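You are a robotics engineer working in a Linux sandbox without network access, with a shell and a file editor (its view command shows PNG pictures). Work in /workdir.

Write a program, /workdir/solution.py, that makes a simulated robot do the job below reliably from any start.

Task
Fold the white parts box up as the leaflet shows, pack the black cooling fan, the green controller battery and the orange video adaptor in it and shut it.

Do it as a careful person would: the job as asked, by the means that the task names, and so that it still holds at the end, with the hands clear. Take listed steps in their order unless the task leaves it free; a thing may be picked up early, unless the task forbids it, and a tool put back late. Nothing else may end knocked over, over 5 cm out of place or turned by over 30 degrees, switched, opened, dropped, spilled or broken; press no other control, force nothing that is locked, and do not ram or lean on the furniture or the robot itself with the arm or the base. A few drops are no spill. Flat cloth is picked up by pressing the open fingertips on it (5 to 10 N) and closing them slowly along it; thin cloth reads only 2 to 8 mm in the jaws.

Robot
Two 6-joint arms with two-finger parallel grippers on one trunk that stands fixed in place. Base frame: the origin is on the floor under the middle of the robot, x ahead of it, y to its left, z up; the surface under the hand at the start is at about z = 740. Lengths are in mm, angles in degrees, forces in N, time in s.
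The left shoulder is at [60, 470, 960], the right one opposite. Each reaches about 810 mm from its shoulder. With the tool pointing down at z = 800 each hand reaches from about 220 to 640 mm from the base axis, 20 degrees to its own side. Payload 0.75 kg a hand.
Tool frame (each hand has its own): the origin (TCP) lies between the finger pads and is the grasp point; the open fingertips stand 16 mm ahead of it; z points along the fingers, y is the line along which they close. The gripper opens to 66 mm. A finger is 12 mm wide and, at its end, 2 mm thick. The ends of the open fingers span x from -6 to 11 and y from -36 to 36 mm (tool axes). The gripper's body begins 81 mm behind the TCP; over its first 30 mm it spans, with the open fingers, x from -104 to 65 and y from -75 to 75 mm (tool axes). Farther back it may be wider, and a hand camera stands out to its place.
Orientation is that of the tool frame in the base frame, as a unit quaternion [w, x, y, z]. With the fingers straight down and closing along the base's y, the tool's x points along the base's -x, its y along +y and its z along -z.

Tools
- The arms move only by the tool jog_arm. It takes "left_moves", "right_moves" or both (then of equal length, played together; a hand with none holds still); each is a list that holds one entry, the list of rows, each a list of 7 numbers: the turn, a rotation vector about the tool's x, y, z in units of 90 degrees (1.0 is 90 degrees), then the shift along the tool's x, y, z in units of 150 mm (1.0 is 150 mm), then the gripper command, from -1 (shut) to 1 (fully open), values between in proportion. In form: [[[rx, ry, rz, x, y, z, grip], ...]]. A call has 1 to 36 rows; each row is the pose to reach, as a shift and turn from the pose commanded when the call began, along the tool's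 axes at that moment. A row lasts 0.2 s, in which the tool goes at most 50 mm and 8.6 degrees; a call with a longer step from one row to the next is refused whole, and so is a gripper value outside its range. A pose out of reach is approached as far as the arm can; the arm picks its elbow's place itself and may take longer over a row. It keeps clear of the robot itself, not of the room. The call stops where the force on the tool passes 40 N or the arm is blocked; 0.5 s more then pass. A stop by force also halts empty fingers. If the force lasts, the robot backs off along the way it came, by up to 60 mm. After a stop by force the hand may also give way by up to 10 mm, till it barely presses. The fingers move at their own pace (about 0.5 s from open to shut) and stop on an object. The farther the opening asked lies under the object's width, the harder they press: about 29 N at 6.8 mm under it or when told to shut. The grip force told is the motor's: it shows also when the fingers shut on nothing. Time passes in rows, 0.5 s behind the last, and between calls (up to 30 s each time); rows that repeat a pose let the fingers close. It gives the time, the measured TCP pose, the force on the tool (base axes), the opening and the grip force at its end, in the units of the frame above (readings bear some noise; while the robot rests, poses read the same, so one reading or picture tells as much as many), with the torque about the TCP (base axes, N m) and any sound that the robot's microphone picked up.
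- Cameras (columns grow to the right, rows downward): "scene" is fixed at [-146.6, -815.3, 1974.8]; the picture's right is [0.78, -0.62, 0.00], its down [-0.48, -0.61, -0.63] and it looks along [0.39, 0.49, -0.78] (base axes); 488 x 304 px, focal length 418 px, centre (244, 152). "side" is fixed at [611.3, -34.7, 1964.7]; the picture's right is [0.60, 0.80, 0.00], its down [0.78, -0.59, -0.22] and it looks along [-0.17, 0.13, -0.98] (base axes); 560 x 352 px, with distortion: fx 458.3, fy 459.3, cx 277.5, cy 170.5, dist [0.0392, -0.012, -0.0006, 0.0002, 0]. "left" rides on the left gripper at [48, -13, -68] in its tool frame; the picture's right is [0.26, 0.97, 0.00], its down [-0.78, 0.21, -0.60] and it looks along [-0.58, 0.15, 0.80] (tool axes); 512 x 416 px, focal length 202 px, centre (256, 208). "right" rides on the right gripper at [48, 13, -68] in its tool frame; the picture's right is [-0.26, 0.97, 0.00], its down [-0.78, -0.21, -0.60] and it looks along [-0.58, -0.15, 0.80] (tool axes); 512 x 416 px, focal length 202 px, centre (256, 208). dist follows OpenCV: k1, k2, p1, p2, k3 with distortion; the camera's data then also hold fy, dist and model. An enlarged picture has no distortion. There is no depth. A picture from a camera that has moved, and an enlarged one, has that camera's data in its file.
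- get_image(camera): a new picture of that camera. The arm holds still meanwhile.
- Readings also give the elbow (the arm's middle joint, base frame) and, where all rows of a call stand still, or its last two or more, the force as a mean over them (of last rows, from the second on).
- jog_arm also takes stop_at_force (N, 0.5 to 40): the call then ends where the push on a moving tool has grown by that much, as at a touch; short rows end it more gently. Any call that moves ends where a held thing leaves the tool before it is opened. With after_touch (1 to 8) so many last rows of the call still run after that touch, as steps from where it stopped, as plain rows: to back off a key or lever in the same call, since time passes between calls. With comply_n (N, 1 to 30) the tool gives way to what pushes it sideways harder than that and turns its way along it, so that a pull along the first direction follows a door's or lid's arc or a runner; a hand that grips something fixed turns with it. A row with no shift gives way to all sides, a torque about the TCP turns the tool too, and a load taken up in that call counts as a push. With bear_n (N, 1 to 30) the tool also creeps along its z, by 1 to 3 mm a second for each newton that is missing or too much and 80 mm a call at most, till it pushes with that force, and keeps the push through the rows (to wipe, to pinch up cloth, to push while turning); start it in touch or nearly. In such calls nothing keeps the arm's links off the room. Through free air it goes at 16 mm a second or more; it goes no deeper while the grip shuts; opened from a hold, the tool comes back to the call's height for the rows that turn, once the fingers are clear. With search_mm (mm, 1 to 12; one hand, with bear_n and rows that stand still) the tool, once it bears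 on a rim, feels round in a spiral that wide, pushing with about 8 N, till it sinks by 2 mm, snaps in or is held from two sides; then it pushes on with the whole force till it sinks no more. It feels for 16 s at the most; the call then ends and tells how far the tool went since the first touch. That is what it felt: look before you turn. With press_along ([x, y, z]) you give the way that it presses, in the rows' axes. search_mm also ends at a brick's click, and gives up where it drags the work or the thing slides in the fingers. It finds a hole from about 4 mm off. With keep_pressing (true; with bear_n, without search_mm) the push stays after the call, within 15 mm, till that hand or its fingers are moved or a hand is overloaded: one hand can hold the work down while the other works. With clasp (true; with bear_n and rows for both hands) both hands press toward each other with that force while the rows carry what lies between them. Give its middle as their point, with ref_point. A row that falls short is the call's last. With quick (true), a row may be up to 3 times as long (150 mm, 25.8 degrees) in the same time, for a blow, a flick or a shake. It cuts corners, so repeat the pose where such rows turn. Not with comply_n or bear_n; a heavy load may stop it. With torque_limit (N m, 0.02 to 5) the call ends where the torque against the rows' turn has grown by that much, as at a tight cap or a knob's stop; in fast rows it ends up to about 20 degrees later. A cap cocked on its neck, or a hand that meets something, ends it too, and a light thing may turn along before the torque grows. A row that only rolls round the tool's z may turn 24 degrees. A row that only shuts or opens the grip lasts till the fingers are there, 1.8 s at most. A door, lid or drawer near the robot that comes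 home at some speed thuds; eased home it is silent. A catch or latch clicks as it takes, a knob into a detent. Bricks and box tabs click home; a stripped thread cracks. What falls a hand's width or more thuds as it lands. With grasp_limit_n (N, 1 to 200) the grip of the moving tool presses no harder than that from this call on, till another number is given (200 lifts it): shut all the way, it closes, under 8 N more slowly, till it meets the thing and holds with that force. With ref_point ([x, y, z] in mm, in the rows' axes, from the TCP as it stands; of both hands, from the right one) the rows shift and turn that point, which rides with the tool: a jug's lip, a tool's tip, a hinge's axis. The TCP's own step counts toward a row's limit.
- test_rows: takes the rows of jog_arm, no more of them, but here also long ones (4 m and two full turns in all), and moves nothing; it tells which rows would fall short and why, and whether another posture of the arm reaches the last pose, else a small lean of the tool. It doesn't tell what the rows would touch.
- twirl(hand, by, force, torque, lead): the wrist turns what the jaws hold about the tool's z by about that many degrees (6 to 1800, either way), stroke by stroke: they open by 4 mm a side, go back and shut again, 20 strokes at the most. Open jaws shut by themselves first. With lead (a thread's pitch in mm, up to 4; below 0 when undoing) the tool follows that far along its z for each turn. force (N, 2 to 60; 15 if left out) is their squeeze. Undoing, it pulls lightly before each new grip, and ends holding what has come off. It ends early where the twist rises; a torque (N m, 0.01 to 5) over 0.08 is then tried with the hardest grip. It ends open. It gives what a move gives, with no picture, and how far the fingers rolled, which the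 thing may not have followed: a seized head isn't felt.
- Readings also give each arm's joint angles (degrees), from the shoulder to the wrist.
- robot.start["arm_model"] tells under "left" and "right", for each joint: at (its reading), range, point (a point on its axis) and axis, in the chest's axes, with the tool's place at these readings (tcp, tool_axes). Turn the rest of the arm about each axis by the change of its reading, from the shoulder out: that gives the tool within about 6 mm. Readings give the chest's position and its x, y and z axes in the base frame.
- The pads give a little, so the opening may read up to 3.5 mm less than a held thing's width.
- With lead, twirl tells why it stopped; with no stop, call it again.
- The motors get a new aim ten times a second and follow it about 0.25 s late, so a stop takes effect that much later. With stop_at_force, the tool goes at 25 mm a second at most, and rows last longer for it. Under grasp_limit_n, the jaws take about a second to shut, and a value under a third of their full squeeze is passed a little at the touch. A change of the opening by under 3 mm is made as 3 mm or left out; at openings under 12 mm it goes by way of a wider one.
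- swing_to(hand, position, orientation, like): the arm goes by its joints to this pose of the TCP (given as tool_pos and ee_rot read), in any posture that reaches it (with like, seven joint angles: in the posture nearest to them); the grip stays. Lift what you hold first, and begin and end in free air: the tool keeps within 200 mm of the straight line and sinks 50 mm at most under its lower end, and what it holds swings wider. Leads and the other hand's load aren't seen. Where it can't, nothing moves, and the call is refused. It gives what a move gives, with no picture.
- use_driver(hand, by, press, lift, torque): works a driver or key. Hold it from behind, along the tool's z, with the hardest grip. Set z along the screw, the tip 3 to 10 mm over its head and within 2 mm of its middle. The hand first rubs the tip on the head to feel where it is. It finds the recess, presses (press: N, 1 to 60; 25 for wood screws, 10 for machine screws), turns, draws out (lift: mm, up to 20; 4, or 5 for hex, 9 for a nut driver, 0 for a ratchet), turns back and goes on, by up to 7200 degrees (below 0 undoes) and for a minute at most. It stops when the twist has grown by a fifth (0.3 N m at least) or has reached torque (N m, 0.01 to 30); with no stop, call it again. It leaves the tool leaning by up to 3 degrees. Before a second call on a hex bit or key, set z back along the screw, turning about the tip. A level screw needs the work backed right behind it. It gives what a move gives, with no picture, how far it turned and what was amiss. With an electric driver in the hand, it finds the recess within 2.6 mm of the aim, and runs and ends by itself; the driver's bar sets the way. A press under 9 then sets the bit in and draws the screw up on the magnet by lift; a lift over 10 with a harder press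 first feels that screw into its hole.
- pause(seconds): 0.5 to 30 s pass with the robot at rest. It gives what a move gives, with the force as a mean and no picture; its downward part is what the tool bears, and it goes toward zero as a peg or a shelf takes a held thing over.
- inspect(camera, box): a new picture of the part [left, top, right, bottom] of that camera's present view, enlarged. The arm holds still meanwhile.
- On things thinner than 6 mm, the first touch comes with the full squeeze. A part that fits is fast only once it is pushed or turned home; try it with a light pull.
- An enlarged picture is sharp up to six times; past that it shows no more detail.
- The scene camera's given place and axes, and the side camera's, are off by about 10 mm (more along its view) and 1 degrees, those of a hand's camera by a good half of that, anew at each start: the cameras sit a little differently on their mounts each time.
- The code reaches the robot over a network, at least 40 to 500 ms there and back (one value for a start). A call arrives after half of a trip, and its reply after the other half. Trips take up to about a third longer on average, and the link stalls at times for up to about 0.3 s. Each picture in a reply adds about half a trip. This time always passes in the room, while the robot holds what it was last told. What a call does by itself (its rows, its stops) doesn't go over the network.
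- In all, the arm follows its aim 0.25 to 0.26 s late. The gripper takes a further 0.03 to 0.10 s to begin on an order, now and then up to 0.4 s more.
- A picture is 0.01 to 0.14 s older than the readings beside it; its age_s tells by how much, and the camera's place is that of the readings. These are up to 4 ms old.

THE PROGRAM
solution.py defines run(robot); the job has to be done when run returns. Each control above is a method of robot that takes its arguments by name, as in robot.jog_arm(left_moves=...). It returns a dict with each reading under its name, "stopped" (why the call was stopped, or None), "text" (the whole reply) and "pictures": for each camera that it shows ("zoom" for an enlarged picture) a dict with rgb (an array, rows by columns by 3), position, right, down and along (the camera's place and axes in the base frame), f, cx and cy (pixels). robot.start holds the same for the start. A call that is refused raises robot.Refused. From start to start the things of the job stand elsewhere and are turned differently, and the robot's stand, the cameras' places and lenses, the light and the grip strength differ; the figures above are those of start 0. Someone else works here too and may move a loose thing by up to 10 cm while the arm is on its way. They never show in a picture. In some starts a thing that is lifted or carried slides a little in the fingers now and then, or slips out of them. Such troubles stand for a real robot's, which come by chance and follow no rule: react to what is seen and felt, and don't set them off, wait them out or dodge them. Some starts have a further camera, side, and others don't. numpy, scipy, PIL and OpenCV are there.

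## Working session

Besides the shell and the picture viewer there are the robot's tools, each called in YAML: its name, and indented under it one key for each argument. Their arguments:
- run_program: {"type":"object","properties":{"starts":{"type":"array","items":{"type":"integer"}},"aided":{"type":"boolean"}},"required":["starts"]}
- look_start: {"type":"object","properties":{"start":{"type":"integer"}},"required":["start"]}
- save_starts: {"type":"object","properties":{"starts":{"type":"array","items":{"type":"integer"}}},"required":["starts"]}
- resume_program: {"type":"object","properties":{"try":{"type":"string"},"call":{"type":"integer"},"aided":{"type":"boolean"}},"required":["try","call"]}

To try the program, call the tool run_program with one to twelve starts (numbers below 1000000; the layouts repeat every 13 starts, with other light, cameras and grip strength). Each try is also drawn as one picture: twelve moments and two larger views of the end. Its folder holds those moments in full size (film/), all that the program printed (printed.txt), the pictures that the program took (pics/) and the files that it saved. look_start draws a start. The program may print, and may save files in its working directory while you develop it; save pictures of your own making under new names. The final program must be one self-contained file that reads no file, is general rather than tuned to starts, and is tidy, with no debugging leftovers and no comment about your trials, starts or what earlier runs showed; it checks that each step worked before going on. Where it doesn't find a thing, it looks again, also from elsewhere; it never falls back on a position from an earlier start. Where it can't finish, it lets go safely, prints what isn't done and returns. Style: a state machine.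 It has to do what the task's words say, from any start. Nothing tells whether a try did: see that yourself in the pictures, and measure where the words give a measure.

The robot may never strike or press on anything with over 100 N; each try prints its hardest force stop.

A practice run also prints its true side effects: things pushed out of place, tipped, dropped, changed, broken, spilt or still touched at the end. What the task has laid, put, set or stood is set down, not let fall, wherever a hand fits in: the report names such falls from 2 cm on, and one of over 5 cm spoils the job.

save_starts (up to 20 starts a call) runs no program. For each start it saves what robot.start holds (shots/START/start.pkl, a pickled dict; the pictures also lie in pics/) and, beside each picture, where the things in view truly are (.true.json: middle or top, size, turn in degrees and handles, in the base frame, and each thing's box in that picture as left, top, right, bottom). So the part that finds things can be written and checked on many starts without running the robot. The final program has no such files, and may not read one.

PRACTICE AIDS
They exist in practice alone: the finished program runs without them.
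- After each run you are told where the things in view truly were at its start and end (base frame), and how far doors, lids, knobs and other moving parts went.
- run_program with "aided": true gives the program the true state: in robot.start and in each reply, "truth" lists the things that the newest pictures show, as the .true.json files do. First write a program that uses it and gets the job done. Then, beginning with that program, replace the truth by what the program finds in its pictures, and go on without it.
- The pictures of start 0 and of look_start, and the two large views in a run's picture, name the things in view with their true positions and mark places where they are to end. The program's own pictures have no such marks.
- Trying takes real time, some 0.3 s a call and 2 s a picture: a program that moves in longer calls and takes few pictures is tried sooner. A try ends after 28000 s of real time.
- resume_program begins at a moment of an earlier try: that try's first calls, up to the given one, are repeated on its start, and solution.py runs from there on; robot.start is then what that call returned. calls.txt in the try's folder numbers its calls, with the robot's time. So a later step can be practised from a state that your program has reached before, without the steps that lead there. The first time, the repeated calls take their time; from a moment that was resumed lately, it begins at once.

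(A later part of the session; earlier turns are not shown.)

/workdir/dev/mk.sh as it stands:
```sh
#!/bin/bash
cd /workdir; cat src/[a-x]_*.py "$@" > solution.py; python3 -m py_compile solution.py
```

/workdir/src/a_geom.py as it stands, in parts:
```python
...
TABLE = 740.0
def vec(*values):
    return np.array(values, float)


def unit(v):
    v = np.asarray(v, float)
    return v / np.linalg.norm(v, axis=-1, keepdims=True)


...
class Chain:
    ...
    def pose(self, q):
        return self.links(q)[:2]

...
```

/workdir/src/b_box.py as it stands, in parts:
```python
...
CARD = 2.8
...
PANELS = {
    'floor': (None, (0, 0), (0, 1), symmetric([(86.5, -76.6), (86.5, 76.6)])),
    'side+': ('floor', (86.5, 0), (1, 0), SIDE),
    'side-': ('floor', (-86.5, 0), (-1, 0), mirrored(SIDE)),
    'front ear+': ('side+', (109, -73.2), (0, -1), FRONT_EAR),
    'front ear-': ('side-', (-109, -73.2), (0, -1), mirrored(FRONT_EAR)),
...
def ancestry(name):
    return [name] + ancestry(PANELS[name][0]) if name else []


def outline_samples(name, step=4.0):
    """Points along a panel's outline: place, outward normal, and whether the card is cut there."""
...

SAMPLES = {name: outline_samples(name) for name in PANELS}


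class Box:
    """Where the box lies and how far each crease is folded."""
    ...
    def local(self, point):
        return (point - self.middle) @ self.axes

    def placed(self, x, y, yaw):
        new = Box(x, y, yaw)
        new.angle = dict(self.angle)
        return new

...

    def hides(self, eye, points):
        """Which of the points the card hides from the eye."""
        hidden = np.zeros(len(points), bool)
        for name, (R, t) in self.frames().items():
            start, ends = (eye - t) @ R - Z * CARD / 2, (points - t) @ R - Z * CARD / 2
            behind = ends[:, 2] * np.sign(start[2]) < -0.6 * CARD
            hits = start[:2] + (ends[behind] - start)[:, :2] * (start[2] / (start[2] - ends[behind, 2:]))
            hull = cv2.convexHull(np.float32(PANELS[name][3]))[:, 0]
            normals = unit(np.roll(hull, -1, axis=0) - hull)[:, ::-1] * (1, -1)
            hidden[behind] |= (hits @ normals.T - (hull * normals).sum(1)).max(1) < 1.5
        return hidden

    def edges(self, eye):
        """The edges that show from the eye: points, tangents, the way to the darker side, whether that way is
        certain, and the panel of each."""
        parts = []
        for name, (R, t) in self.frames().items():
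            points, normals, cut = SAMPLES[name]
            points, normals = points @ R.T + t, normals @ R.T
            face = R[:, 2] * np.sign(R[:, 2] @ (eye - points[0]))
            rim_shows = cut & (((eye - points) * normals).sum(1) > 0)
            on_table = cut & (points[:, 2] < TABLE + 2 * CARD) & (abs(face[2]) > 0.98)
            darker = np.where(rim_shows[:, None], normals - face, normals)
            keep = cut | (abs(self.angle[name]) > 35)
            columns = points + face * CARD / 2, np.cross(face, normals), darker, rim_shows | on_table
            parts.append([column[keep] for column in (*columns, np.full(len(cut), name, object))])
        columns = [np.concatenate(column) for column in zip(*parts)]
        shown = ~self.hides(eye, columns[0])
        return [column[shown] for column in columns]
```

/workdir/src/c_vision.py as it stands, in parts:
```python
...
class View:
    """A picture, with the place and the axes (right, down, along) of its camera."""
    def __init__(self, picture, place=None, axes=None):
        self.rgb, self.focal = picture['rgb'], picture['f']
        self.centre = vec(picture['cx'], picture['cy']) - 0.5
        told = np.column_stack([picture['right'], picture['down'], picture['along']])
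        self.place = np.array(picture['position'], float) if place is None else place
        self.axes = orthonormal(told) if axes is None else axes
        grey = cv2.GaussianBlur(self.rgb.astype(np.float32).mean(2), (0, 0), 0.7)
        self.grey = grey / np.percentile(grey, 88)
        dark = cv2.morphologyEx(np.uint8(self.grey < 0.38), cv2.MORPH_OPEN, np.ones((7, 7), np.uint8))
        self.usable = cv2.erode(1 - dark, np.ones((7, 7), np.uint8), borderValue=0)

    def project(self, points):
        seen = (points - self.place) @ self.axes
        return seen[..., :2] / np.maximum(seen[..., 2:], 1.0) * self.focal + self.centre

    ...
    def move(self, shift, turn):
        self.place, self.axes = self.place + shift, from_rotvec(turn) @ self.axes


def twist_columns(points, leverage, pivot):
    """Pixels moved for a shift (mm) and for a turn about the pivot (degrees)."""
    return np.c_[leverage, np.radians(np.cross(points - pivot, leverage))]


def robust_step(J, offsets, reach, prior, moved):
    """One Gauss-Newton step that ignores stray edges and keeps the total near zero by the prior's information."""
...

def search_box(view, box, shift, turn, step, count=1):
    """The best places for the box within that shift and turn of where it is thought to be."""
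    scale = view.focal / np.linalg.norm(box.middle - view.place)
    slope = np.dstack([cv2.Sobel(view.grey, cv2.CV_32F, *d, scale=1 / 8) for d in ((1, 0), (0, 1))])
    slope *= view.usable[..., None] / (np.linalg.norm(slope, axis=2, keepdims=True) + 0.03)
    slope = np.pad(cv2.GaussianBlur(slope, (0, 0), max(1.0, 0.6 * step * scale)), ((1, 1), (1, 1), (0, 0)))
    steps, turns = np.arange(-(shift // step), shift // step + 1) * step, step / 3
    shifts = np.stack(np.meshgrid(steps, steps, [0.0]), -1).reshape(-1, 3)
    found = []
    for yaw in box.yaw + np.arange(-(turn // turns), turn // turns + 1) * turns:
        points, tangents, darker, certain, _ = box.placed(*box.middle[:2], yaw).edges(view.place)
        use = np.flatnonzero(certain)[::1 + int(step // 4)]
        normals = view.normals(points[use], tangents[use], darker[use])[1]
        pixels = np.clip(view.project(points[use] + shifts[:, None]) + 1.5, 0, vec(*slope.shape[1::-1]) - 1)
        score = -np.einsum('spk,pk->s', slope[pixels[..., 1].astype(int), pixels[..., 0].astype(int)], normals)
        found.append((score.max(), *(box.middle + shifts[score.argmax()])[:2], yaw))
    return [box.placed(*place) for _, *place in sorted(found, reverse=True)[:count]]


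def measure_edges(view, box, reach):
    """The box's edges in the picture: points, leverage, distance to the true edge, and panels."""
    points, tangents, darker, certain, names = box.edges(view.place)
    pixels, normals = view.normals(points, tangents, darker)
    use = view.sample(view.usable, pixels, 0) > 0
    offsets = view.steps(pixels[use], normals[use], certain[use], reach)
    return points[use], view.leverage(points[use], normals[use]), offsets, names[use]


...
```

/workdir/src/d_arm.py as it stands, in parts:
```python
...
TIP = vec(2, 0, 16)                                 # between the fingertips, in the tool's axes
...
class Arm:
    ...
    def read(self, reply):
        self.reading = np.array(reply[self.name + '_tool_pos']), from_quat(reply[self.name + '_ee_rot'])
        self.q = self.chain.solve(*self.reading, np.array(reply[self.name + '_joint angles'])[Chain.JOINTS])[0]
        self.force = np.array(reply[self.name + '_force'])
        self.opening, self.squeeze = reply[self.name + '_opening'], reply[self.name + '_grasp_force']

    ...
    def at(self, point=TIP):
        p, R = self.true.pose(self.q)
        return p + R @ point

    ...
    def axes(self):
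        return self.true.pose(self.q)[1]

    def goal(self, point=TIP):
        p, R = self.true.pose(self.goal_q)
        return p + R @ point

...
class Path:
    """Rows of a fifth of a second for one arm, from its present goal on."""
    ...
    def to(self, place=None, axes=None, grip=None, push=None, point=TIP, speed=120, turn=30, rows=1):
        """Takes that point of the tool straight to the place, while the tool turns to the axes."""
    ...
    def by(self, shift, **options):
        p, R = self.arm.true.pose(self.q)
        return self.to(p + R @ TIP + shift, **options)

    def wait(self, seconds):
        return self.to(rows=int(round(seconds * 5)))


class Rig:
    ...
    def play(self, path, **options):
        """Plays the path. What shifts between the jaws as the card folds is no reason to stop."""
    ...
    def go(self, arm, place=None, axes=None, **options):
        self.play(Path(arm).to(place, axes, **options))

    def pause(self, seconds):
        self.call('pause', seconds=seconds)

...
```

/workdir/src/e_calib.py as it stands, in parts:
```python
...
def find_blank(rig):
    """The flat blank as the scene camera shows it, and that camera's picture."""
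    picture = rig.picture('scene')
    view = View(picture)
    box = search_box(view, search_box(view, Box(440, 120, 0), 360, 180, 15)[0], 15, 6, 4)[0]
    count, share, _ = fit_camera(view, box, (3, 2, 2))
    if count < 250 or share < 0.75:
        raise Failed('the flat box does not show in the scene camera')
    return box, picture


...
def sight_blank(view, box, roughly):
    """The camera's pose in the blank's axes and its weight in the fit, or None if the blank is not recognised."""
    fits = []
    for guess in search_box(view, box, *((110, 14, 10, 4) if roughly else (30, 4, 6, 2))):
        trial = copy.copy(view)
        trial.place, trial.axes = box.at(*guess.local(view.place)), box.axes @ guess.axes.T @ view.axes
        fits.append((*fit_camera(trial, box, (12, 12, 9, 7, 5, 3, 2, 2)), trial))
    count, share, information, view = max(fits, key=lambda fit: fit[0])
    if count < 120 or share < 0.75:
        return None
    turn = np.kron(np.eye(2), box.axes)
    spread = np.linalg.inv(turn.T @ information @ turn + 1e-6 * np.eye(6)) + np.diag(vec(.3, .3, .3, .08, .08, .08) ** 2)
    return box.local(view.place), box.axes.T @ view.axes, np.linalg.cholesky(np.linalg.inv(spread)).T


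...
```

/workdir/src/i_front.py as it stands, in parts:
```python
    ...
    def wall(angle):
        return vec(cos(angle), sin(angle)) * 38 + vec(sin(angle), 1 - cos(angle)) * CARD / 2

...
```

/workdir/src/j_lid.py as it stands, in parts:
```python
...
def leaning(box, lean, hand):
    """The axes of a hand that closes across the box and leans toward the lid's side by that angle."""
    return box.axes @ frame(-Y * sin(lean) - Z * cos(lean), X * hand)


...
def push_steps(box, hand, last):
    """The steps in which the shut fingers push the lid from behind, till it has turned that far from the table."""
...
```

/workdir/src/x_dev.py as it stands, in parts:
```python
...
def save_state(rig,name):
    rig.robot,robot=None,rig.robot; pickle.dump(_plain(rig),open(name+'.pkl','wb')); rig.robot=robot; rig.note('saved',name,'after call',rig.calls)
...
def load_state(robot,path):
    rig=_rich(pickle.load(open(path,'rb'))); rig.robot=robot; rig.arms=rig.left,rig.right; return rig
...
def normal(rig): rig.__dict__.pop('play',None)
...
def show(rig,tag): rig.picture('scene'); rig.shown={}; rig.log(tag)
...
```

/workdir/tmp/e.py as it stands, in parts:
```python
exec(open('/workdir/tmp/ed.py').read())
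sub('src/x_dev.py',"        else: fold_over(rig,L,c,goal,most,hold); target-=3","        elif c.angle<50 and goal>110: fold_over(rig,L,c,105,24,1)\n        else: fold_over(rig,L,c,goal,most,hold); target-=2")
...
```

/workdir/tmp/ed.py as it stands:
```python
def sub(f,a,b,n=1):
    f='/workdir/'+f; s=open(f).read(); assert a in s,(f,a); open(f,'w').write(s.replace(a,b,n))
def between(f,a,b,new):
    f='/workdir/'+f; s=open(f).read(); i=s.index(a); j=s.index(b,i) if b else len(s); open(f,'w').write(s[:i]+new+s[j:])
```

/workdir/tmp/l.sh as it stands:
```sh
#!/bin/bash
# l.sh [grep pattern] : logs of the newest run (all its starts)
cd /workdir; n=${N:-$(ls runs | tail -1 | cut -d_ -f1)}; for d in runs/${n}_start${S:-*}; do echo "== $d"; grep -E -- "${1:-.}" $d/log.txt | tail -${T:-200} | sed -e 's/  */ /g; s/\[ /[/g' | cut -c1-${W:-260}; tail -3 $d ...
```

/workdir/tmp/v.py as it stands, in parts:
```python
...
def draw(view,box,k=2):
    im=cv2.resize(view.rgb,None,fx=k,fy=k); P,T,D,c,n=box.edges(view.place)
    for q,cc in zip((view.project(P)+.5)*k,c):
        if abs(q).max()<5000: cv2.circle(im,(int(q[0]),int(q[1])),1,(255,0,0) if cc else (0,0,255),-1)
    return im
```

View /workdir/tmp/m.png

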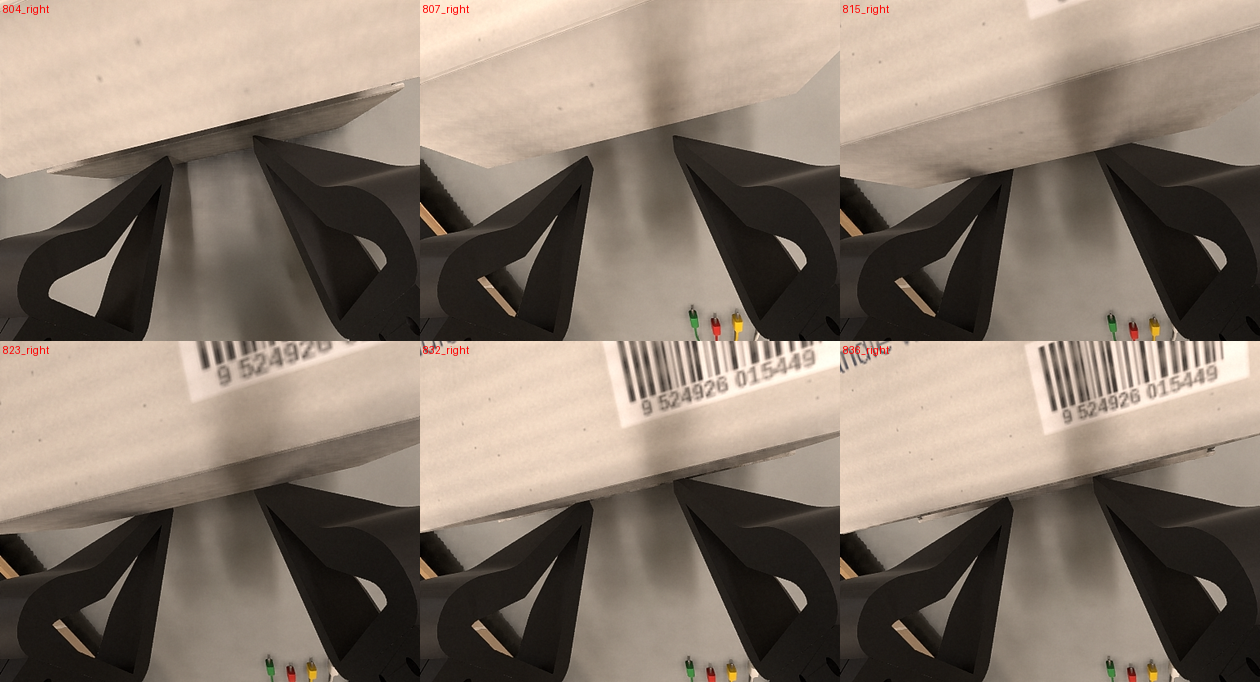

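```bash
cd /workdir; python3 - <<'EOF'
exec(open('tmp/ed.py').read())
sub('src/d_arm.py','''    def pause(self, seconds):''','''    def insist(self, arm, tolerance=1.2, most=12.0):
        """Commands the soft arm beyond its goal, by no more than so many millimetres, till it truly stands there."""
        for _ in range(4):
            if np.linalg.norm(arm.at() - arm.goal()) < tolerance:
                return True
            arm.trim = arm.trim + 0.7 * (arm.goal_q - arm.q)
            p, R = arm.true.pose(arm.goal_q + arm.trim)
            arm.trim *= min(1, most / np.linalg.norm(p + R @ TIP - arm.goal()))
            self.go(arm, rows=2)
        return np.linalg.norm(arm.at() - arm.goal()) < 2 * tolerance

    def pause(self, seconds):''')
EOF
cat > dev/f14.py <<'EOF'
@guarded
def run(robot):
    rig=load_state(robot,'/workdir/runs/081_start1/low.pkl'); L,R=rig.arms; rig.locate(R); show(rig,'start'); b=rig.box
    rig.go(L,*push_steps(b,-1,159)[-1][:2],rows=3)
    rig.play(Path(R).to(b.at(0,-105,35),speed=60).to(b.at(0,-105,58),leaning(b,-13,1))); rig.locate(R); rig.log('at flap',R)
    for v in(-85,-77,-71):
        rig.go(R,b.at(0,v,58),speed=20); rig.log(f'v {v}',R); rig.insist(R); rig.locate(R); rig.log(f'insist',R)
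    rig.go(L,*push_steps(b,-1,164)[-1][:2],rows=3); rig.log('164',L)
    rig.play(Path(R).to(b.at(0,-71,48),speed=20).to(push=-8*Z)); rig.locate(R); rig.log('pinned',R)
    for T in (168,172,176,180,184):
        rig.go(L,*push_steps(b,-1,T)[-1][:2],rows=3); rig.pause(0.5); rig.locate(R); rig.log(f'{T}',L)
        if T==176: R.trim=R.trim*0; rig.play(Path(R).to(push=np.zeros(3)).by(b.axes@vec(0,-6,3)).by(b.axes@Y*-40))
    rig.play(Path(L).to(push=-8*Z).wait(1)); show(rig,'pressed'); save_state(rig,'pressed'); rig.pause(5)
    rig.play(Path(L).to(push=np.zeros(3)).by(Z*80,speed=40)); rig.locate(R); show(rig,'free'); rig.pause(20); rig.locate(R); show(rig,'later')
EOF
dev/mk.sh dev/f14.py
```

```text
(no output)
```

resume_program:
  try: "081_start1"
  call: 737
  aided: true

```text
start 1: the program ran to its end; ended at 1490 s after 59 calls; force stops 0; side effects: none; picture: runs/082_start1/film.png
truly, at the start (base frame, mm): white parts box middle [445.0, 85.0, 741.0], turned 8.0 degrees; black cooling fan middle [330.0, -191.0, 748.0], turned -58.0 degrees; white parts box inside top [445.0, 86.0, 743.0], turned 8.0 degrees; green controller battery middle [455.0, -177.0, 748.0], turned 96.0 degrees; orange video adaptor middle [597.0, -122.0, 748.0], turned -104.0 degrees; white parts box left side middle [337.0, 69.0, 741.0], turned to 0.0 degrees (shut 90.0, open 0.0); white parts box left back ear middle [323.0, 167.0, 741.0], turned to 0.0 degrees (shut 90.0, open 0.0); white parts box left front ear middle [351.0, -32.0, 741.0], turned to -0.0 degrees (shut 90.0, open 0.0); white parts box back wall middle [431.0, 183.0, 741.0], turned to -0.0 degrees (shut 90.0, open 0.0); white parts box front wall middle [459.0, -14.0, 741.0],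 turned to -0.0 degrees (shut 90.0, open 0.0); white parts box wall top middle [463.0, -39.0, 741.0], turned to -0.0 degrees (shut 90.0, open 0.0); white parts box left lid wing middle [319.0, 265.0, 741.0], turned to 0.0 degrees (shut 90.0, open 0.0); white parts box inner wall middle [466.0, -65.0, 741.0], turned to 0.0 degrees (shut 90.0, open 0.0); white parts box lid middle [418.0, 276.0, 741.0], turned to 0.0 degrees (shut 90.0, open 0.0); white parts box right side middle [553.0, 100.0, 741.0], turned to 0.0 degrees (shut 90.0, open 0.0); white parts box right back ear middle [539.0, 198.0, 741.0], turned to 0.0 degrees (shut 90.0, open 0.0)
truly, at the end (base frame, mm): white parts box middle [390.0, 40.0, 741.0], turned 1.0 degrees; black cooling fan middle [390.0, 14.0, 751.0], turned -89.0 degrees; white parts box inside top [390.0, 42.0, 743.0], turned 1.0 degrees; green controller battery middle [352.0, 75.0, 751.0], turned 91.0 degrees; orange video adaptor middle [426.0, 74.0, 751.0], turned -89.0 degrees; white parts box wall top middle [391.0, -33.0, 787.0], turned to 80.8 degrees (shut 90.0, open 0.0); white parts box front wall middle [391.0, -37.0, 764.0], turned to 89.4 degrees (shut 90.0, open 0.0); white parts box inner wall middle [391.0, -29.0, 765.0], turned to 98.1 degrees (shut 90.0, open 0.0); white parts box lid flap middle [391.0, -25.0, 762.0], turned to 84.5 degrees (shut 90.0, open 0.0); white parts box lid middle [390.0, 47.0, 783.0], turned to 95.2 degrees (shut 90.0, open 0.0); white parts box back wall middle [389.0, 118.0, 764.0], turned to 87.5 degrees (shut 90.0, open 0.0); white parts box left back ear middle [328.0, 113.0, 764.0], turned to 89.7 degrees (shut 90.0, open 0.0); white parts box right back ear middle [451.0, 114.0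, 764.0], turned to 89.6 degrees (shut 90.0, open 0.0); white parts box left lid wing middle [308.0, 44.0, 766.0], turned to 87.6 degrees (shut 90.0, open 0.0); white parts box right lid wing middle [473.0, 46.0, 766.0], turned to 87.6 degrees (shut 90.0, open 0.0); white parts box left side middle [304.0, 39.0, 764.0], turned to 89.6 degrees (shut 90.0, open 0.0)
truly, parts that move: white parts box left side turns from 90 (shut) to 0 (open) degrees: 0 at the start, 0 to 89.6 on the way, 89.6 at the end; white parts box left back ear turns from 90 (shut) to 0 (open) degrees: 0 at the start, 0 to 91 on the way, 89.7 at the end; white parts box left front ear turns from 90 (shut) to 0 (open) degrees: -0 at the start, -0 to -0 on the way, -0 at the end; white parts box back wall turns from 90 (shut) to 0 (open) degrees: -0 at the start, -0 to 90.6 on the way, 87.5 at the end; white parts box front wall turns from 90 (shut) to 0 (open) degrees: -0 at the start, -0 to 89.5 on the way, 89.4 at the end; white parts box wall top turns from 90 (shut) to 0 (open) degrees: -0 at the start, -0 to 80.9 on the way, 80.8 at the end; white parts box left lid wing turns from 90 (shut) to 0 (open) degrees: 0 at the start, 0 to 87.6 on the way, 87.6 at the end; white parts box inner wall turns from 90 (shut) to 0 (open) degrees: 0 at the start, 0 to 98.1 on the way, 98.1 at the end
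```

```bash
cd /workdir; W=190 tmp/l.sh '#|saved|!!'
```

```text
== runs/082_start1
1418s #740 start: [388, 45, 741] 1 side+=89 side-=89 back ear+=90 back ear-=90 front=90 top=81 back=91 lid=68 wing+=87 wing-=87 flap=58
1423s #744 at flap: [388, 44, 741] 1 lid=66 | r e[0.4 1.1 0.6] F[-7 -8 1] w50.0 g0.1
1425s #745 v -85: [388, 44, 741] 1 flap=62 | r e[1.1 -4.5 -1. ] F[-9 -10 2] w50.2 g0.3
1430s #751 insist: [389, 43, 741] 1 lid=64 flap=73 | r e[1. 0.7 -0.9] F[4 1 1] w50.0 g0.1
1431s #752 v -77: [389, 43, 741] 1 lid=62 flap=79 | r e[0.4 -4. -0.5] F[-9 -13 1] w50.0 g0.0
1434s #757 insist: [390, 42, 741] 1 flap=87 | r e[0.3 -0.5 -0.6] F[-7 -10 1] w50.0 g0.0
1436s #758 v -71: [390, 42, 741] 1 lid=60 flap=96 | r e[0.7 -0.4 -0.4] F[-9 -15 0] w50.0 g0.0
1436s #760 insist: [390, 42, 741] 1 | r e[0.7 -0.4 -0.4] F[-9 -15 0] w50.0 g0.0
1438s #761 164: [391, 41, 741] 1 lid=64 flap=103 | l e[5.3 0. 8.6] F[-6 8 12] w50.8 g0.5
1440s #764 pinned: [390, 41, 741] 1 back=89 lid=69 flap=106 | r e[-0.7 2.1 0.5] F[-2 -7 7] w50.0 g0.1
1443s #768 168: [390, 41, 741] 1 lid=72 flap=108 | l e[5. 0.1 6.5] F[-4 6 10] w50.6 g0.9 || e[-0.7 2.1 0.4] F[-2 -7 8]
1446s #772 172: [390, 41, 741] 1 lid=79 | l e[5.3 0.7 6.1] F[-6 8 10] w50.8 g1.4 || e[-0.4 1.4 0.2] F[0 -4 9]
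1449s #776 176: [391, 41, 741] 0 | l e[6. 1. 10.2] F[-9 14 19] w51.5 g2.7 || e[-0. 1. 0.1] F[0 -4 9]
1453s #781 180: [391, 40, 741] 1 inner=98 back=87 lid=90 flap=89 | l e[4.9 -0.3 4.7] F[-3 5 7] w50.4 g0.2
1456s #785 184: [391, 40, 741] 1 lid=93 flap=86 | l e[5. -1.1 5. ] F[-2 3 6] w50.4 g0.0
1459s #787 pressed: [391, 40, 741] 1 side+=90 back ear+=91 back ear-=91 front=89 top=81 inner=98 back=88 lid=94 wing+=88 wing-=88 flap=86
1459s saved pressed after call 787
1468s #792 free: [390, 40, 741] 1 side-=90 back ear+=90 back ear-=90 front=89 top=81 inner=98 back=88 lid=95 wing+=88 wing-=88 flap=84
1489s #796 later: [390, 40, 741] 1 side-=90 back ear+=90 back ear-=90 front=89 top=81 inner=98 back=88 lid=95 wing+=88 wing-=88 flap=84
```

View /workdir/runs/082_start1/film.png

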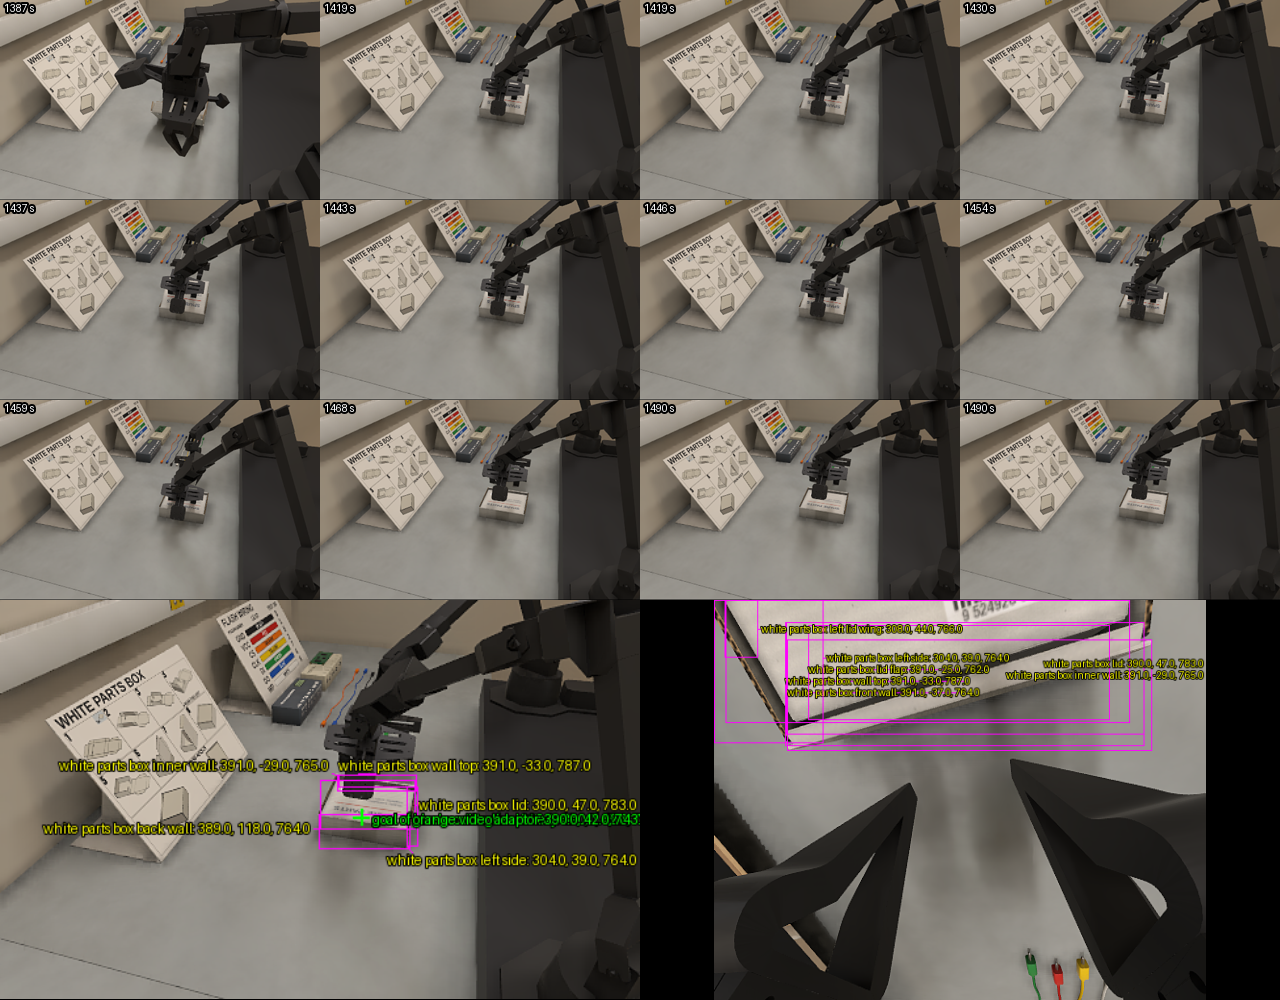

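```bash
cd /workdir; ls runs/*/view*.pkl | wc -l; cat tmp/v.py | head -40; cat tmp/ed.py; cat tmp/mont.py
```

```text
346
import sys,pickle,time,json,glob
for f in('a_geom','b_box','c_vision'): exec(open(f'/workdir/src/{f}.py').read())
np.set_printoptions(precision=2,suppress=True,linewidth=200)
TRUE={'floor':'','side+':' right side','side-':' left side','front ear+':' right front ear','front ear-':' left front ear','back ear+':' right back ear','back ear-':' left back ear','front':' front wall','top':' wall top','inner':' inner wall','back':' back wall','lid':' lid','wing+':' right lid wing','wing-':' left lid wing','flap':' lid flap'}
def draw(view,box,k=2):
    im=cv2.resize(view.rgb,None,fx=k,fy=k); P,T,D,c,n=box.edges(view.place)
    for q,cc in zip((view.project(P)+.5)*k,c):
        if abs(q).max()<5000: cv2.circle(im,(int(q[0]),int(q[1])),1,(255,0,0) if cc else (0,0,255),-1)
    return im
def sub(f,a,b,n=1):
    f='/workdir/'+f; s=open(f).read(); assert a in s,(f,a); open(f,'w').write(s.replace(a,b,n))
def between(f,a,b,new):
    f='/workdir/'+f; s=open(f).read(); i=s.index(a); j=s.index(b,i) if b else len(s); open(f,'w').write(s[:i]+new+s[j:])
import sys,os
from PIL import Image, ImageDraw
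out=sys.argv[1]; cols=int(sys.argv[2]); fs=sys.argv[3:]
ims=[Image.open(f).convert('RGB') for f in fs]
w=int(os.environ.get('W',380))
ims=[i.resize((w,int(i.height*w/i.width)),Image.LANCZOS) for i in ims]
rows=[ims[i:i+cols] for i in range(0,len(ims),cols)]
M=Image.new('RGB',(w*cols,sum(max(i.height for i in r) for r in rows))); y=0;k=0
for r in rows:
    for j,i in enumerate(r):
        ImageDraw.Draw(i).text((3,3),fs[k].split('/')[-1][:-4],fill='red'); M.paste(i,(w*j,y)); k+=1
    y+=max(i.height for i in r)
M.save(out)
```

```bash
cd /workdir; cat >> tmp/v.py <<'EOF'
def load(f):
    d=pickle.load(open(f,'rb')); b=Box(*d['box']); b.angle=dict(d['angle']); return View(d),b
def sheet(ims,cols,out='/workdir/tmp/m.png'):
    while len(ims)%cols: ims.append(ims[0]*0)
    cv2.imwrite(out,np.vstack([np.hstack(ims[i:i+cols]) for i in range(0,len(ims),cols)])[...,::-1])
EOF
for d in runs/*; do n=$(ls $d/view*.pkl 2>/dev/null | wc -l); [ $n -gt 0 ] && echo -n "$(basename $d):$n "; done; python3 - <<'EOF'
exec(open('/workdir/tmp/v.py').read())
fs=['035_start1/view02','040_start1/view03','064_start1/view03','073_start1/view02']
sheet([cv2.resize(draw(*load(f'/workdir/runs/{f}.pkl')),None,fx=.7,fy=.7,interpolation=cv2.INTER_AREA) for f in fs],2)
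EOF
```

```text
027_start1:9 027_start2:4 029_start1:1 030_start1:2 032_start1:4 034_start1:2 035_start1:16 035_start12:13 035_start3:4 036_start1:1 037_start1:10 038_start1:2 039_start1:2 040_start1:17 041_start1:5 042_start1:10 043_start1:3 044_start1:5 045_start1:2 046_start1:1 047_start1:2 048_start1:1 049_start1:3 050_start1:3 051_start1:1 055_start1:1 056_start1:15 057_start1:3 058_start1:6 059_start1:5 060_start1:4 061_start1:12 062_start1:13 063_start1:7 064_start1:10 065_start1:1 066_start1:1 067_start1:2 068_start1:2 069_start1:2 070_start1:1 071_start1:1 072_start1:1 073_start1:16 074_start1:4 075_start1:12 076_start1:5 077_start1:19 078_start1:7 079_start1:20 080_start1:21 081_start1:19 082_start1:13 
```

View /workdir/tmp/m.png

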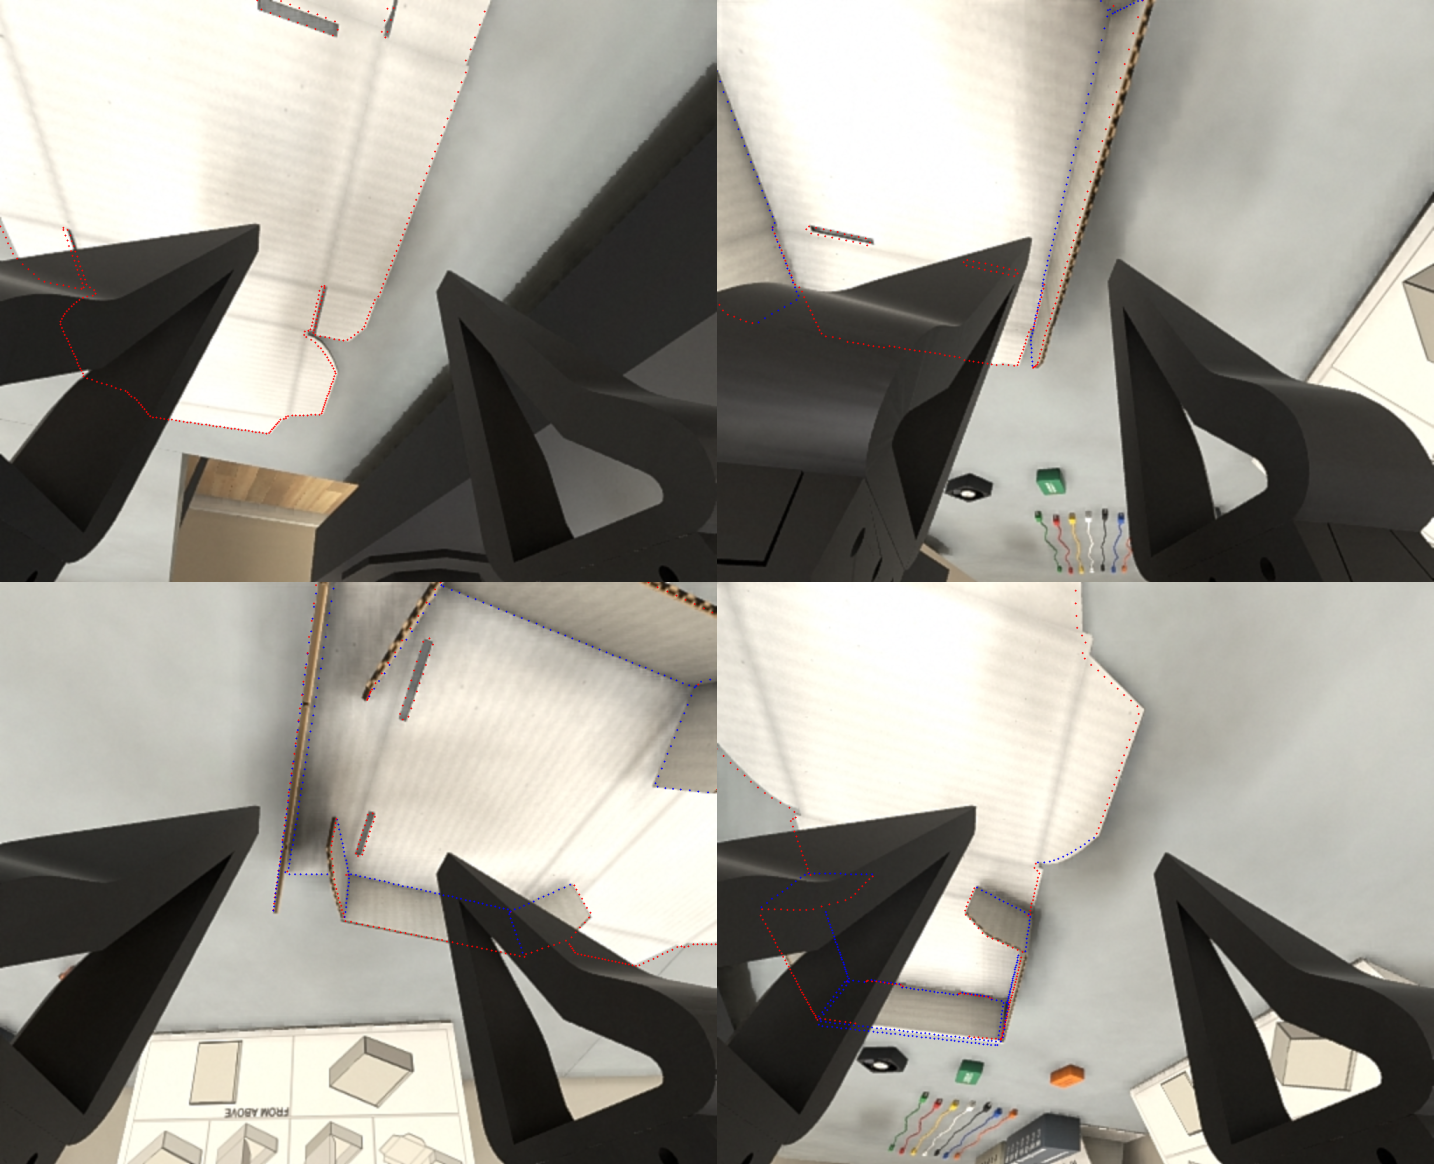

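```bash
cd /workdir; cp src/b_box.py tmp/b_box_old.py; cp src/c_vision.py tmp/c_vision_old.py; python3 - <<'EOF'
exec(open('tmp/ed.py').read())
sub('src/b_box.py','''SAMPLES = {name: outline_samples(name) for name in PANELS}
''','''def convex(outline):
    """The outward normals of an outline's convex hull, and how far out each side lies."""
    hull = cv2.convexHull(np.float32(outline))[:, 0]
    normals = unit(np.roll(hull, -1, axis=0) - hull)[:, ::-1] * (1, -1)
    return normals, (hull * normals).sum(1)


SAMPLES = {name: outline_samples(name) for name in PANELS}
HULLS = {name: convex(panel[3]) for name, panel in PANELS.items()}
CARRIED = {name: [other for other in PANELS if name in ancestry(other)] for name in PANELS}
''')
between('src/b_box.py','    def hides(self',None,'''    def hides(self, eye, points):
        """Which of the points the card hides from the eye."""
        hidden = np.zeros(len(points), bool)
        for name, (R, t) in self.frames().items():
            start, ends = (eye - t) @ R - Z * CARD / 2, (points - t) @ R - Z * CARD / 2
            behind = ends[:, 2] * np.sign(start[2]) < -0.6 * CARD
            hits = start[:2] + (ends[behind] - start)[:, :2] * (start[2] / (start[2] - ends[behind, 2:]))
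            hidden[behind] |= (hits @ HULLS[name][0].T - HULLS[name][1]).max(1) < 1.5
        return hidden

    def edges(self, eye, names=PANELS):
        """The edges of these panels that show from the eye: points, tangents, the way to the darker side, whether
        that way is certain, and the panel of each."""
        parts, frames = [], self.frames()
        for name in names:
            (points, normals, cut), (R, t) = SAMPLES[name], frames[name]
            points, normals = points @ R.T + t, normals @ R.T
            inside = np.sign(R[:, 2] @ (eye - points[0]))
            face, bend = R[:, 2] * inside, np.tan(np.radians(min(self.angle[name], 100) / 2))
            rim_shows = cut & (((eye - points) * normals).sum(1) > 0)
            on_table = cut & (points[:, 2] < TABLE + 2 * CARD) & (abs(face[2]) > 0.98)
            tangents, panel = np.cross(face, normals), np.full(len(cut), name, object)
            near = points + (face - normals * ~cut[:, None] * bend * max(inside, -0.4)) * CARD / 2
            columns = near, tangents, np.where(rim_shows[:, None], normals - face, normals), rim_shows | on_table, panel
            parts.append([column[cut | (self.angle[name] > 35)] for column in columns])
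            wide = rim_shows & ((unit(eye - points) * normals).sum(1) > 0.45) & (points[:, 2] > TABLE + 2 * CARD)
            columns = points - face * CARD / 2, tangents, face + 0 * normals, wide, panel
            parts.append([column[wide] for column in columns])
        columns = [np.concatenate(column) for column in zip(*parts)]
        shown = ~self.hides(eye, columns[0])
        return [column[shown] for column in columns]

    def turning(self, name, points):
        """How far these points move for a degree of folding at that panel's crease."""
        (parent, crease, way, _), frames = PANELS[name], self.frames()
        R, t = frames[parent]
        return np.radians(np.cross(R @ np.cross((*way, 0), Z), points - (R @ (*crease, CARD / 2) + t)))
''')
sub('src/c_vision.py','''        self.usable = cv2.erode(1 - dark, np.ones((7, 7), np.uint8), borderValue=0)
''','''        self.usable = cv2.erode(1 - dark, np.ones((7, 7), np.uint8), borderValue=0)
        self.slope = np.dstack([cv2.Sobel(self.grey, cv2.CV_32F, *d, scale=1 / 8) for d in ((1, 0), (0, 1))])
        self.slope *= self.usable[..., None] / (np.linalg.norm(self.slope, axis=2, keepdims=True) + 0.03)
''')
between('src/c_vision.py','def search_box','def measure_edges','''class EdgeMap:
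    """The edges of a view, blurred to about that many millimetres, for scoring guesses."""

    def __init__(self, view, box, blur):
        self.view = view
        sigma = max(0.8, 0.6 * blur * view.focal / np.linalg.norm(box.middle - view.place))
        x, y = np.moveaxis(view.slope, 2, 0)
        layers = cv2.GaussianBlur(np.dstack([x, y, x * x - y * y, 2 * x * y]), (0, 0), sigma)
        self.layers = np.pad(layers, ((1, 1), (1, 1), (0, 0)))

    def score(self, box, names, shifts=np.zeros((1, 3)), every=1):
        """How well these panels of the box fit the picture, for each of the shifts."""
        view = self.view
        points, tangents, darker, certain, _ = (column[::every] for column in box.edges(view.place, names))
        (x, y), pixels = view.normals(points, tangents, darker)[1].T, view.project(points + shifts[:, None])
        length = np.minimum(np.linalg.norm(view.project(points + tangents) - view.project(points), axis=1), 1)
        pattern = np.where(certain, [-x, -y, 0 * x, 0 * x], [0 * x, 0 * x, x * x - y * y, 2 * x * y]) * length
        column, row = np.moveaxis(np.clip(pixels + 1.5, 0, vec(*self.layers.shape[1::-1]) - 1).astype(int), 2, 0)
        return np.einsum('spk,kp->s', self.layers[row, column], pattern)


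def search_box(views, box, shift, turn, step, count=1, names=PANELS):
    """The best places for the box within that shift and turn of where it is thought to be."""
    maps = [EdgeMap(view, box, step) for view in views]
    steps, turns = np.arange(-(shift // step), shift // step + 1) * step, step / 3
    shifts, found = np.stack(np.meshgrid(steps, steps, [0.0]), -1).reshape(-1, 3), []
    for yaw in box.yaw + np.arange(-(turn // turns), turn // turns + 1) * turns:
        score = sum(edges.score(box.placed(*box.middle[:2], yaw), names, shifts, 1 + int(step // 4)) for edges in maps)
        found.append((score.max(), *(box.middle + shifts[score.argmax()])[:2], yaw))
    return [box.placed(*place) for _, *place in sorted(found, reverse=True)[:count]]


def search_angle(views, box, name, low, high):
    """Sets a crease to the angle within that range which fits the pictures best. The wall's top goes with the inner
    wall."""
    maps, angles, scores = [EdgeMap(view, box, 1.5) for view in views], np.arange(low, high + 1, 2.0), []
    hinges = ('top', 'inner') if name == 'inner' else (name,)
    for angle in angles:
        box.angle.update(dict.fromkeys(hinges, angle / len(hinges)))
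        scores.append(sum(edges.score(box, CARRIED[name])[0] for edges in maps))
    box.angle.update(dict.fromkeys(hinges, angles[np.argmax(scores)] / len(hinges)))


def refine_box(views, box, reaches, spreads):
    """Moves and folds the box till it fits the pictures. Gives for each panel how many of its edge points show, and
    how many of them fit."""
    names, lens = list(PANELS)[1:], np.zeros(3)
    prior = np.diag(1 / np.r_[15, 15, 0.8, 0.2, 0.2, 6, [spreads.get(name, 1.0) for name in names]] ** 2)
    views, moved = [copy.copy(view) for view in views], np.zeros(len(prior))
    for reach in reaches:
        rows, offsets, panels = [], [], []
        for view in views:
            points, leverage, distances, owners = measure_edges(view, box, reach)
            folds = [(box.turning(name, points) * leverage).sum(1) * np.isin(owners, CARRIED[name]) for name in names]
            rows.append(np.c_[twist_columns(points, leverage, box.middle), np.transpose(folds)])
            offsets, panels = np.r_[offsets, distances], np.r_[panels, owners]
        step = robust_step(np.vstack(rows), offsets, reach, prior, moved)[0]
        moved += step
        box.middle[:2], box.yaw = box.middle[:2] + step[:2], box.yaw + step[5]
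        for name, change in zip(names, step[6:]):
            box.angle[name] += change
        for view in views:
            tilt = -vec(*step[3:5], 0)
            view.move(np.cross(np.radians(tilt), view.place - box.middle) - Z * step[2], tilt)
    return {name: (np.sum(panels == name), np.sum(np.abs(offsets[panels == name]) < 1.0)) for name in PANELS}


def fit_box(views, box, folded, shift=24, turn=9):
    """The box as the views show it, with the number of edge points that show and fit on each panel. folded: the
    range of angles for each crease that has been worked on."""
    steady = [name for name in PANELS if not any(name in CARRIED[other] for other in folded)]
    spreads, fits = {name: 8.0 for name in PANELS if name not in steady}, []
    for guess in search_box(views, box, shift, turn, 4 if shift < 50 else 9, 3, steady):
        guess = search_box(views, guess, 5, 1.5, 1.5, 1, steady)[0]
        for name, limits in list(folded.items()) * len(folded):
            search_angle(views, guess, name, *limits)
        counts = refine_box(views, guess, (4, 3, 2, 2), spreads)
        fits.append((sum(3 * fitting - shown for shown, fitting in counts.values()), guess, counts))
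    return max(fits, key=lambda fit: fit[0])[1:]


''')
sub('src/c_vision.py','names, lens = list(PANELS)[1:], np.zeros(3)','names = list(PANELS)[1:]')
sub('src/e_calib.py','search_box(view, search_box(view, Box(440, 120, 0), 360, 180, 15)[0], 15, 6, 4)','search_box([view], search_box([view], Box(440, 120, 0), 360, 180, 15)[0], 15, 6, 4)')
sub('src/e_calib.py','in search_box(view, box,','in search_box([view], box,')
EOF
cat > tmp/t5.py <<'EOF'
exec(open('/workdir/tmp/v.py').read())
rng=np.random.default_rng(0)
RANGE={'inner':(0,130),'back':(0,92),'lid':(0,95)}
fs=[f for r in sys.argv[1:] for f in sorted(glob.glob(f'/workdir/runs/{r}*/view*.pkl'))]
for f in fs:
    v,b=load(f); tip=v.place+v.axes@vec(0,40,95); fr=b.frames()
    near=min(['side+','side-','front ear+','front ear-','back ear+','back ear-','front','inner','wing+','wing-','flap'],key=lambda n:np.linalg.norm((fr[n][0]@vec(*PANELS[n][1],0)+fr[n][1]-tip)[:2]))
    g=b.placed(*(vec(*b.middle[:2],b.yaw)+rng.uniform(-1,1,3)*(12,12,5)))
    for n in g.angle:
        if g.angle[n]>5: g.angle[n]+=rng.normal()*1.5
    g.angle[near]=30
    t=time.time(); r,c=fit_box([v],g,{near:RANGE.get(near,(0,100))}); t=time.time()-t
    A=lambda x:x.angle[near]+x.angle['top']*(near=='inner')
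    S,F=np.sum(list(c.values()),0); d=b.local(r.middle)
    print(f[14:-4].replace('_start','s').replace('/view',':'),f'{near:10s} {A(b):4.0f} d{A(r)-A(b):5.1f} pos {d[0]:5.1f} {d[1]:5.1f} {r.yaw-b.yaw:5.1f} n{S} {F/max(S,1):.2f} own {c[near][0]}/{c[near][1]} {t:.1f}s')
EOF
python3 tmp/t5.py 035 064 073
```

```text
035s1:00 side+         0 d -0.1 pos   0.6   0.1  -0.2 n159 0.82 own 27/27 0.7s
035s1:01 front ear-   -0 d  0.7 pos   0.4  -0.6  -0.4 n180 0.99 own 35/35 0.6s
035s1:02 back ear-     0 d  0.9 pos  -1.4   0.6   0.2 n204 0.94 own 33/33 0.6s
035s1:03 side-         0 d -4.1 pos  -0.7   1.0  -0.5 n177 0.98 own 35/35 0.6s
035s1:04 front ear-    0 d  0.5 pos  -0.9  -0.4  -0.5 n177 0.96 own 35/33 0.5s
035s1:05 front ear-    0 d  0.2 pos  -1.4  -0.2   0.3 n258 0.85 own 44/35 0.6s
035s1:06 front ear-   -1 d -0.1 pos   0.1  -0.9  -0.3 n230 0.84 own 44/31 0.6s
035s1:07 side-        81 d -0.2 pos  -0.3   1.0  -0.0 n282 0.78 own 110/77 0.6s
035s1:08 front ear-   -1 d  0.4 pos   0.5   0.2  -0.3 n251 0.87 own 44/37 0.8s
035s1:09 front ear+    0 d  0.6 pos   1.9   0.6   0.1 n171 0.95 own 35/35 1.2s
035s1:10 front ear+    0 d  1.2 pos   2.4  -0.2   0.3 n182 0.96 own 35/35 0.8s
035s1:11 front ear+    0 d  0.5 pos   2.5   0.1  -0.1 n182 0.96 own 35/35 0.7s
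035s1:12 front ear+    0 d  0.7 pos   2.0   0.4   0.2 n179 0.96 own 35/35 0.6s
035s1:13 front ear+    0 d  0.9 pos   1.8   0.1  -0.5 n181 0.92 own 35/33 0.6s
035s1:14 front ear+    0 d  0.5 pos   1.2  -0.8  -0.5 n259 0.83 own 44/37 0.6s
035s1:15 front ear+   -1 d  0.5 pos   1.5  -0.4   0.1 n255 0.81 own 44/36 0.9s
035s12:00 front ear+   -0 d  1.1 pos   0.5  -0.4  -0.2 n151 0.94 own 35/35 0.9s
035s12:01 front ear+    0 d  0.7 pos   0.2   0.7   0.5 n151 0.99 own 35/35 0.8s
035s12:02 front ear+    0 d  0.6 pos   0.7   0.5   0.2 n149 0.99 own 35/35 0.9s
035s12:03 front ear+    0 d  0.6 pos   1.4   0.9   0.6 n150 0.95 own 35/31 0.9s
035s12:04 front ear+    0 d  0.8 pos   0.9   0.7   0.3 n150 0.91 own 35/31 0.6s
035s12:05 front ear+   -1 d  0.3 pos  -1.3   0.5   0.5 n227 0.78 own 44/36 0.6s
035s12:06 front ear+   -6 d100.7 pos   0.2   0.5   0.5 n216 0.66 own 51/13 0.6s
035s12:07 front ear+  -11 d 13.9 pos  -0.1   1.2   0.5 n220 0.66 own 44/11 0.6s
035s12:08 side-         1 d -2.7 pos  -0.5   1.1   0.5 n200 0.98 own 29/28 0.6s
035s12:09 front ear-    0 d  0.7 pos  -1.5   0.3  -0.1 n214 0.99 own 35/35 0.6s
035s12:10 side-        27 d  0.7 pos  -1.0   1.2   0.1 n215 0.94 own 36/36 0.6s
035s12:11 front ear-    0 d  0.9 pos  -2.1   1.1  -0.3 n276 0.78 own 35/28 0.6s
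035s12:12 front ear-    0 d  0.6 pos  -1.1   1.3   0.7 n261 0.79 own 39/27 0.6s
035s3:00 back ear+     0 d  0.5 pos   0.5   0.1   0.5 n108 0.91 own 30/30 0.8s
035s3:01 back ear+     0 d -0.2 pos   0.2   0.5   0.2 n106 0.92 own 29/29 0.7s
035s3:02 back ear+     0 d  0.6 pos   0.3   0.7  -0.2 n100 0.94 own 27/27 0.6s
035s3:03 back ear+     0 d  0.4 pos   0.9   0.6  -0.3 n101 0.91 own 27/27 0.6s
064s1:00 inner        81 d -0.7 pos   3.1   1.0  -0.4 n425 0.77 own 121/95 0.7s
064s1:01 side+        81 d  0.9 pos   2.4   0.7  -0.2 n209 0.70 own 94/70 0.7s
064s1:02 front         0 d -5.2 pos   1.7   0.9  -0.0 n428 0.82 own 5/1 1.0s
064s1:03 front        19 d  2.5 pos   0.6  -0.2  -0.2 n446 0.82 own 9/6 0.9s
064s1:04 front        37 d -9.0 pos   1.6  -0.5  -0.5 n380 0.76 own 2/0 0.7s
064s1:05 front        54 d 16.9 pos  -1.0 -18.3  -0.3 n203 0.66 own 1/0 1.4s
064s1:06 front ear+   80 d  7.8 pos   1.5  -0.5  -0.3 n220 0.83 own 18/17 1.2s
064s1:07 front ear-   80 d -0.1 pos   1.0   0.3  -0.1 n214 0.81 own 7/6 0.7s
064s1:08 inner        69 d 51.2 pos  -0.6  -1.0   0.1 n257 0.61 own 59/32 0.8s
064s1:09 front        55 d 36.4 pos   0.4  19.0  -0.3 n238 0.33 own 34/14 0.8s
073s1:00 wing+         0 d  2.9 pos  -0.9   1.4  -0.2 n199 0.82 own 4/4 0.6s
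073s1:01 wing+         0 d 86.4 pos  -0.4  -0.0   0.8 n245 0.60 own 79/16 0.6s
073s1:02 wing+        21 d 69.4 pos   1.4   4.2   0.1 n375 0.65 own 91/45 0.6s
073s1:03 side-        89 d -0.7 pos   0.3  -1.2  -0.3 n269 0.72 own 99/66 0.8s
073s1:04 wing+        48 d  0.4 pos   1.0   0.5  -0.2 n304 0.72 own 90/68 0.6s
073s1:05 wing+        58 d  0.4 pos   0.1   0.4  -0.2 n375 0.80 own 90/70 0.6s
073s1:06 wing+        84 d -0.5 pos  -0.0   2.1  -0.1 n387 0.73 own 90/58 0.6s
073s1:07 side+        89 d  6.0 pos   4.4  10.0  -0.1 n241 0.52 own 109/68 0.7s
073s1:08 wing-         1 d 30.5 pos  -1.2  -0.3   0.5 n102 0.74 own 40/25 0.6s
073s1:09 wing-        27 d 63.3 pos  -2.0   1.0   0.1 n165 0.81 own 101/70 0.6s
073s1:10 wing-        71 d -0.1 pos  -1.5   1.0  -0.6 n163 0.82 own 101/72 0.6s
073s1:11 wing-        78 d -0.3 pos  -1.3   1.8  -0.2 n164 0.85 own 101/77 0.6s
073s1:12 flap          0 d  1.2 pos  -0.9   1.1  -0.2 n127 0.98 own 50/50 0.8s
073s1:13 flap         34 d 56.3 pos   0.6   1.6   1.0 n190 0.65 own 112/56 0.9s
073s1:14 flap         58 d -0.8 pos   0.8   0.7   0.0 n193 0.94 own 120/116 0.9s
073s1:15 flap         79 d -0.0 pos  -0.6   2.1   0.0 n195 0.87 own 120/98 0.7s
```

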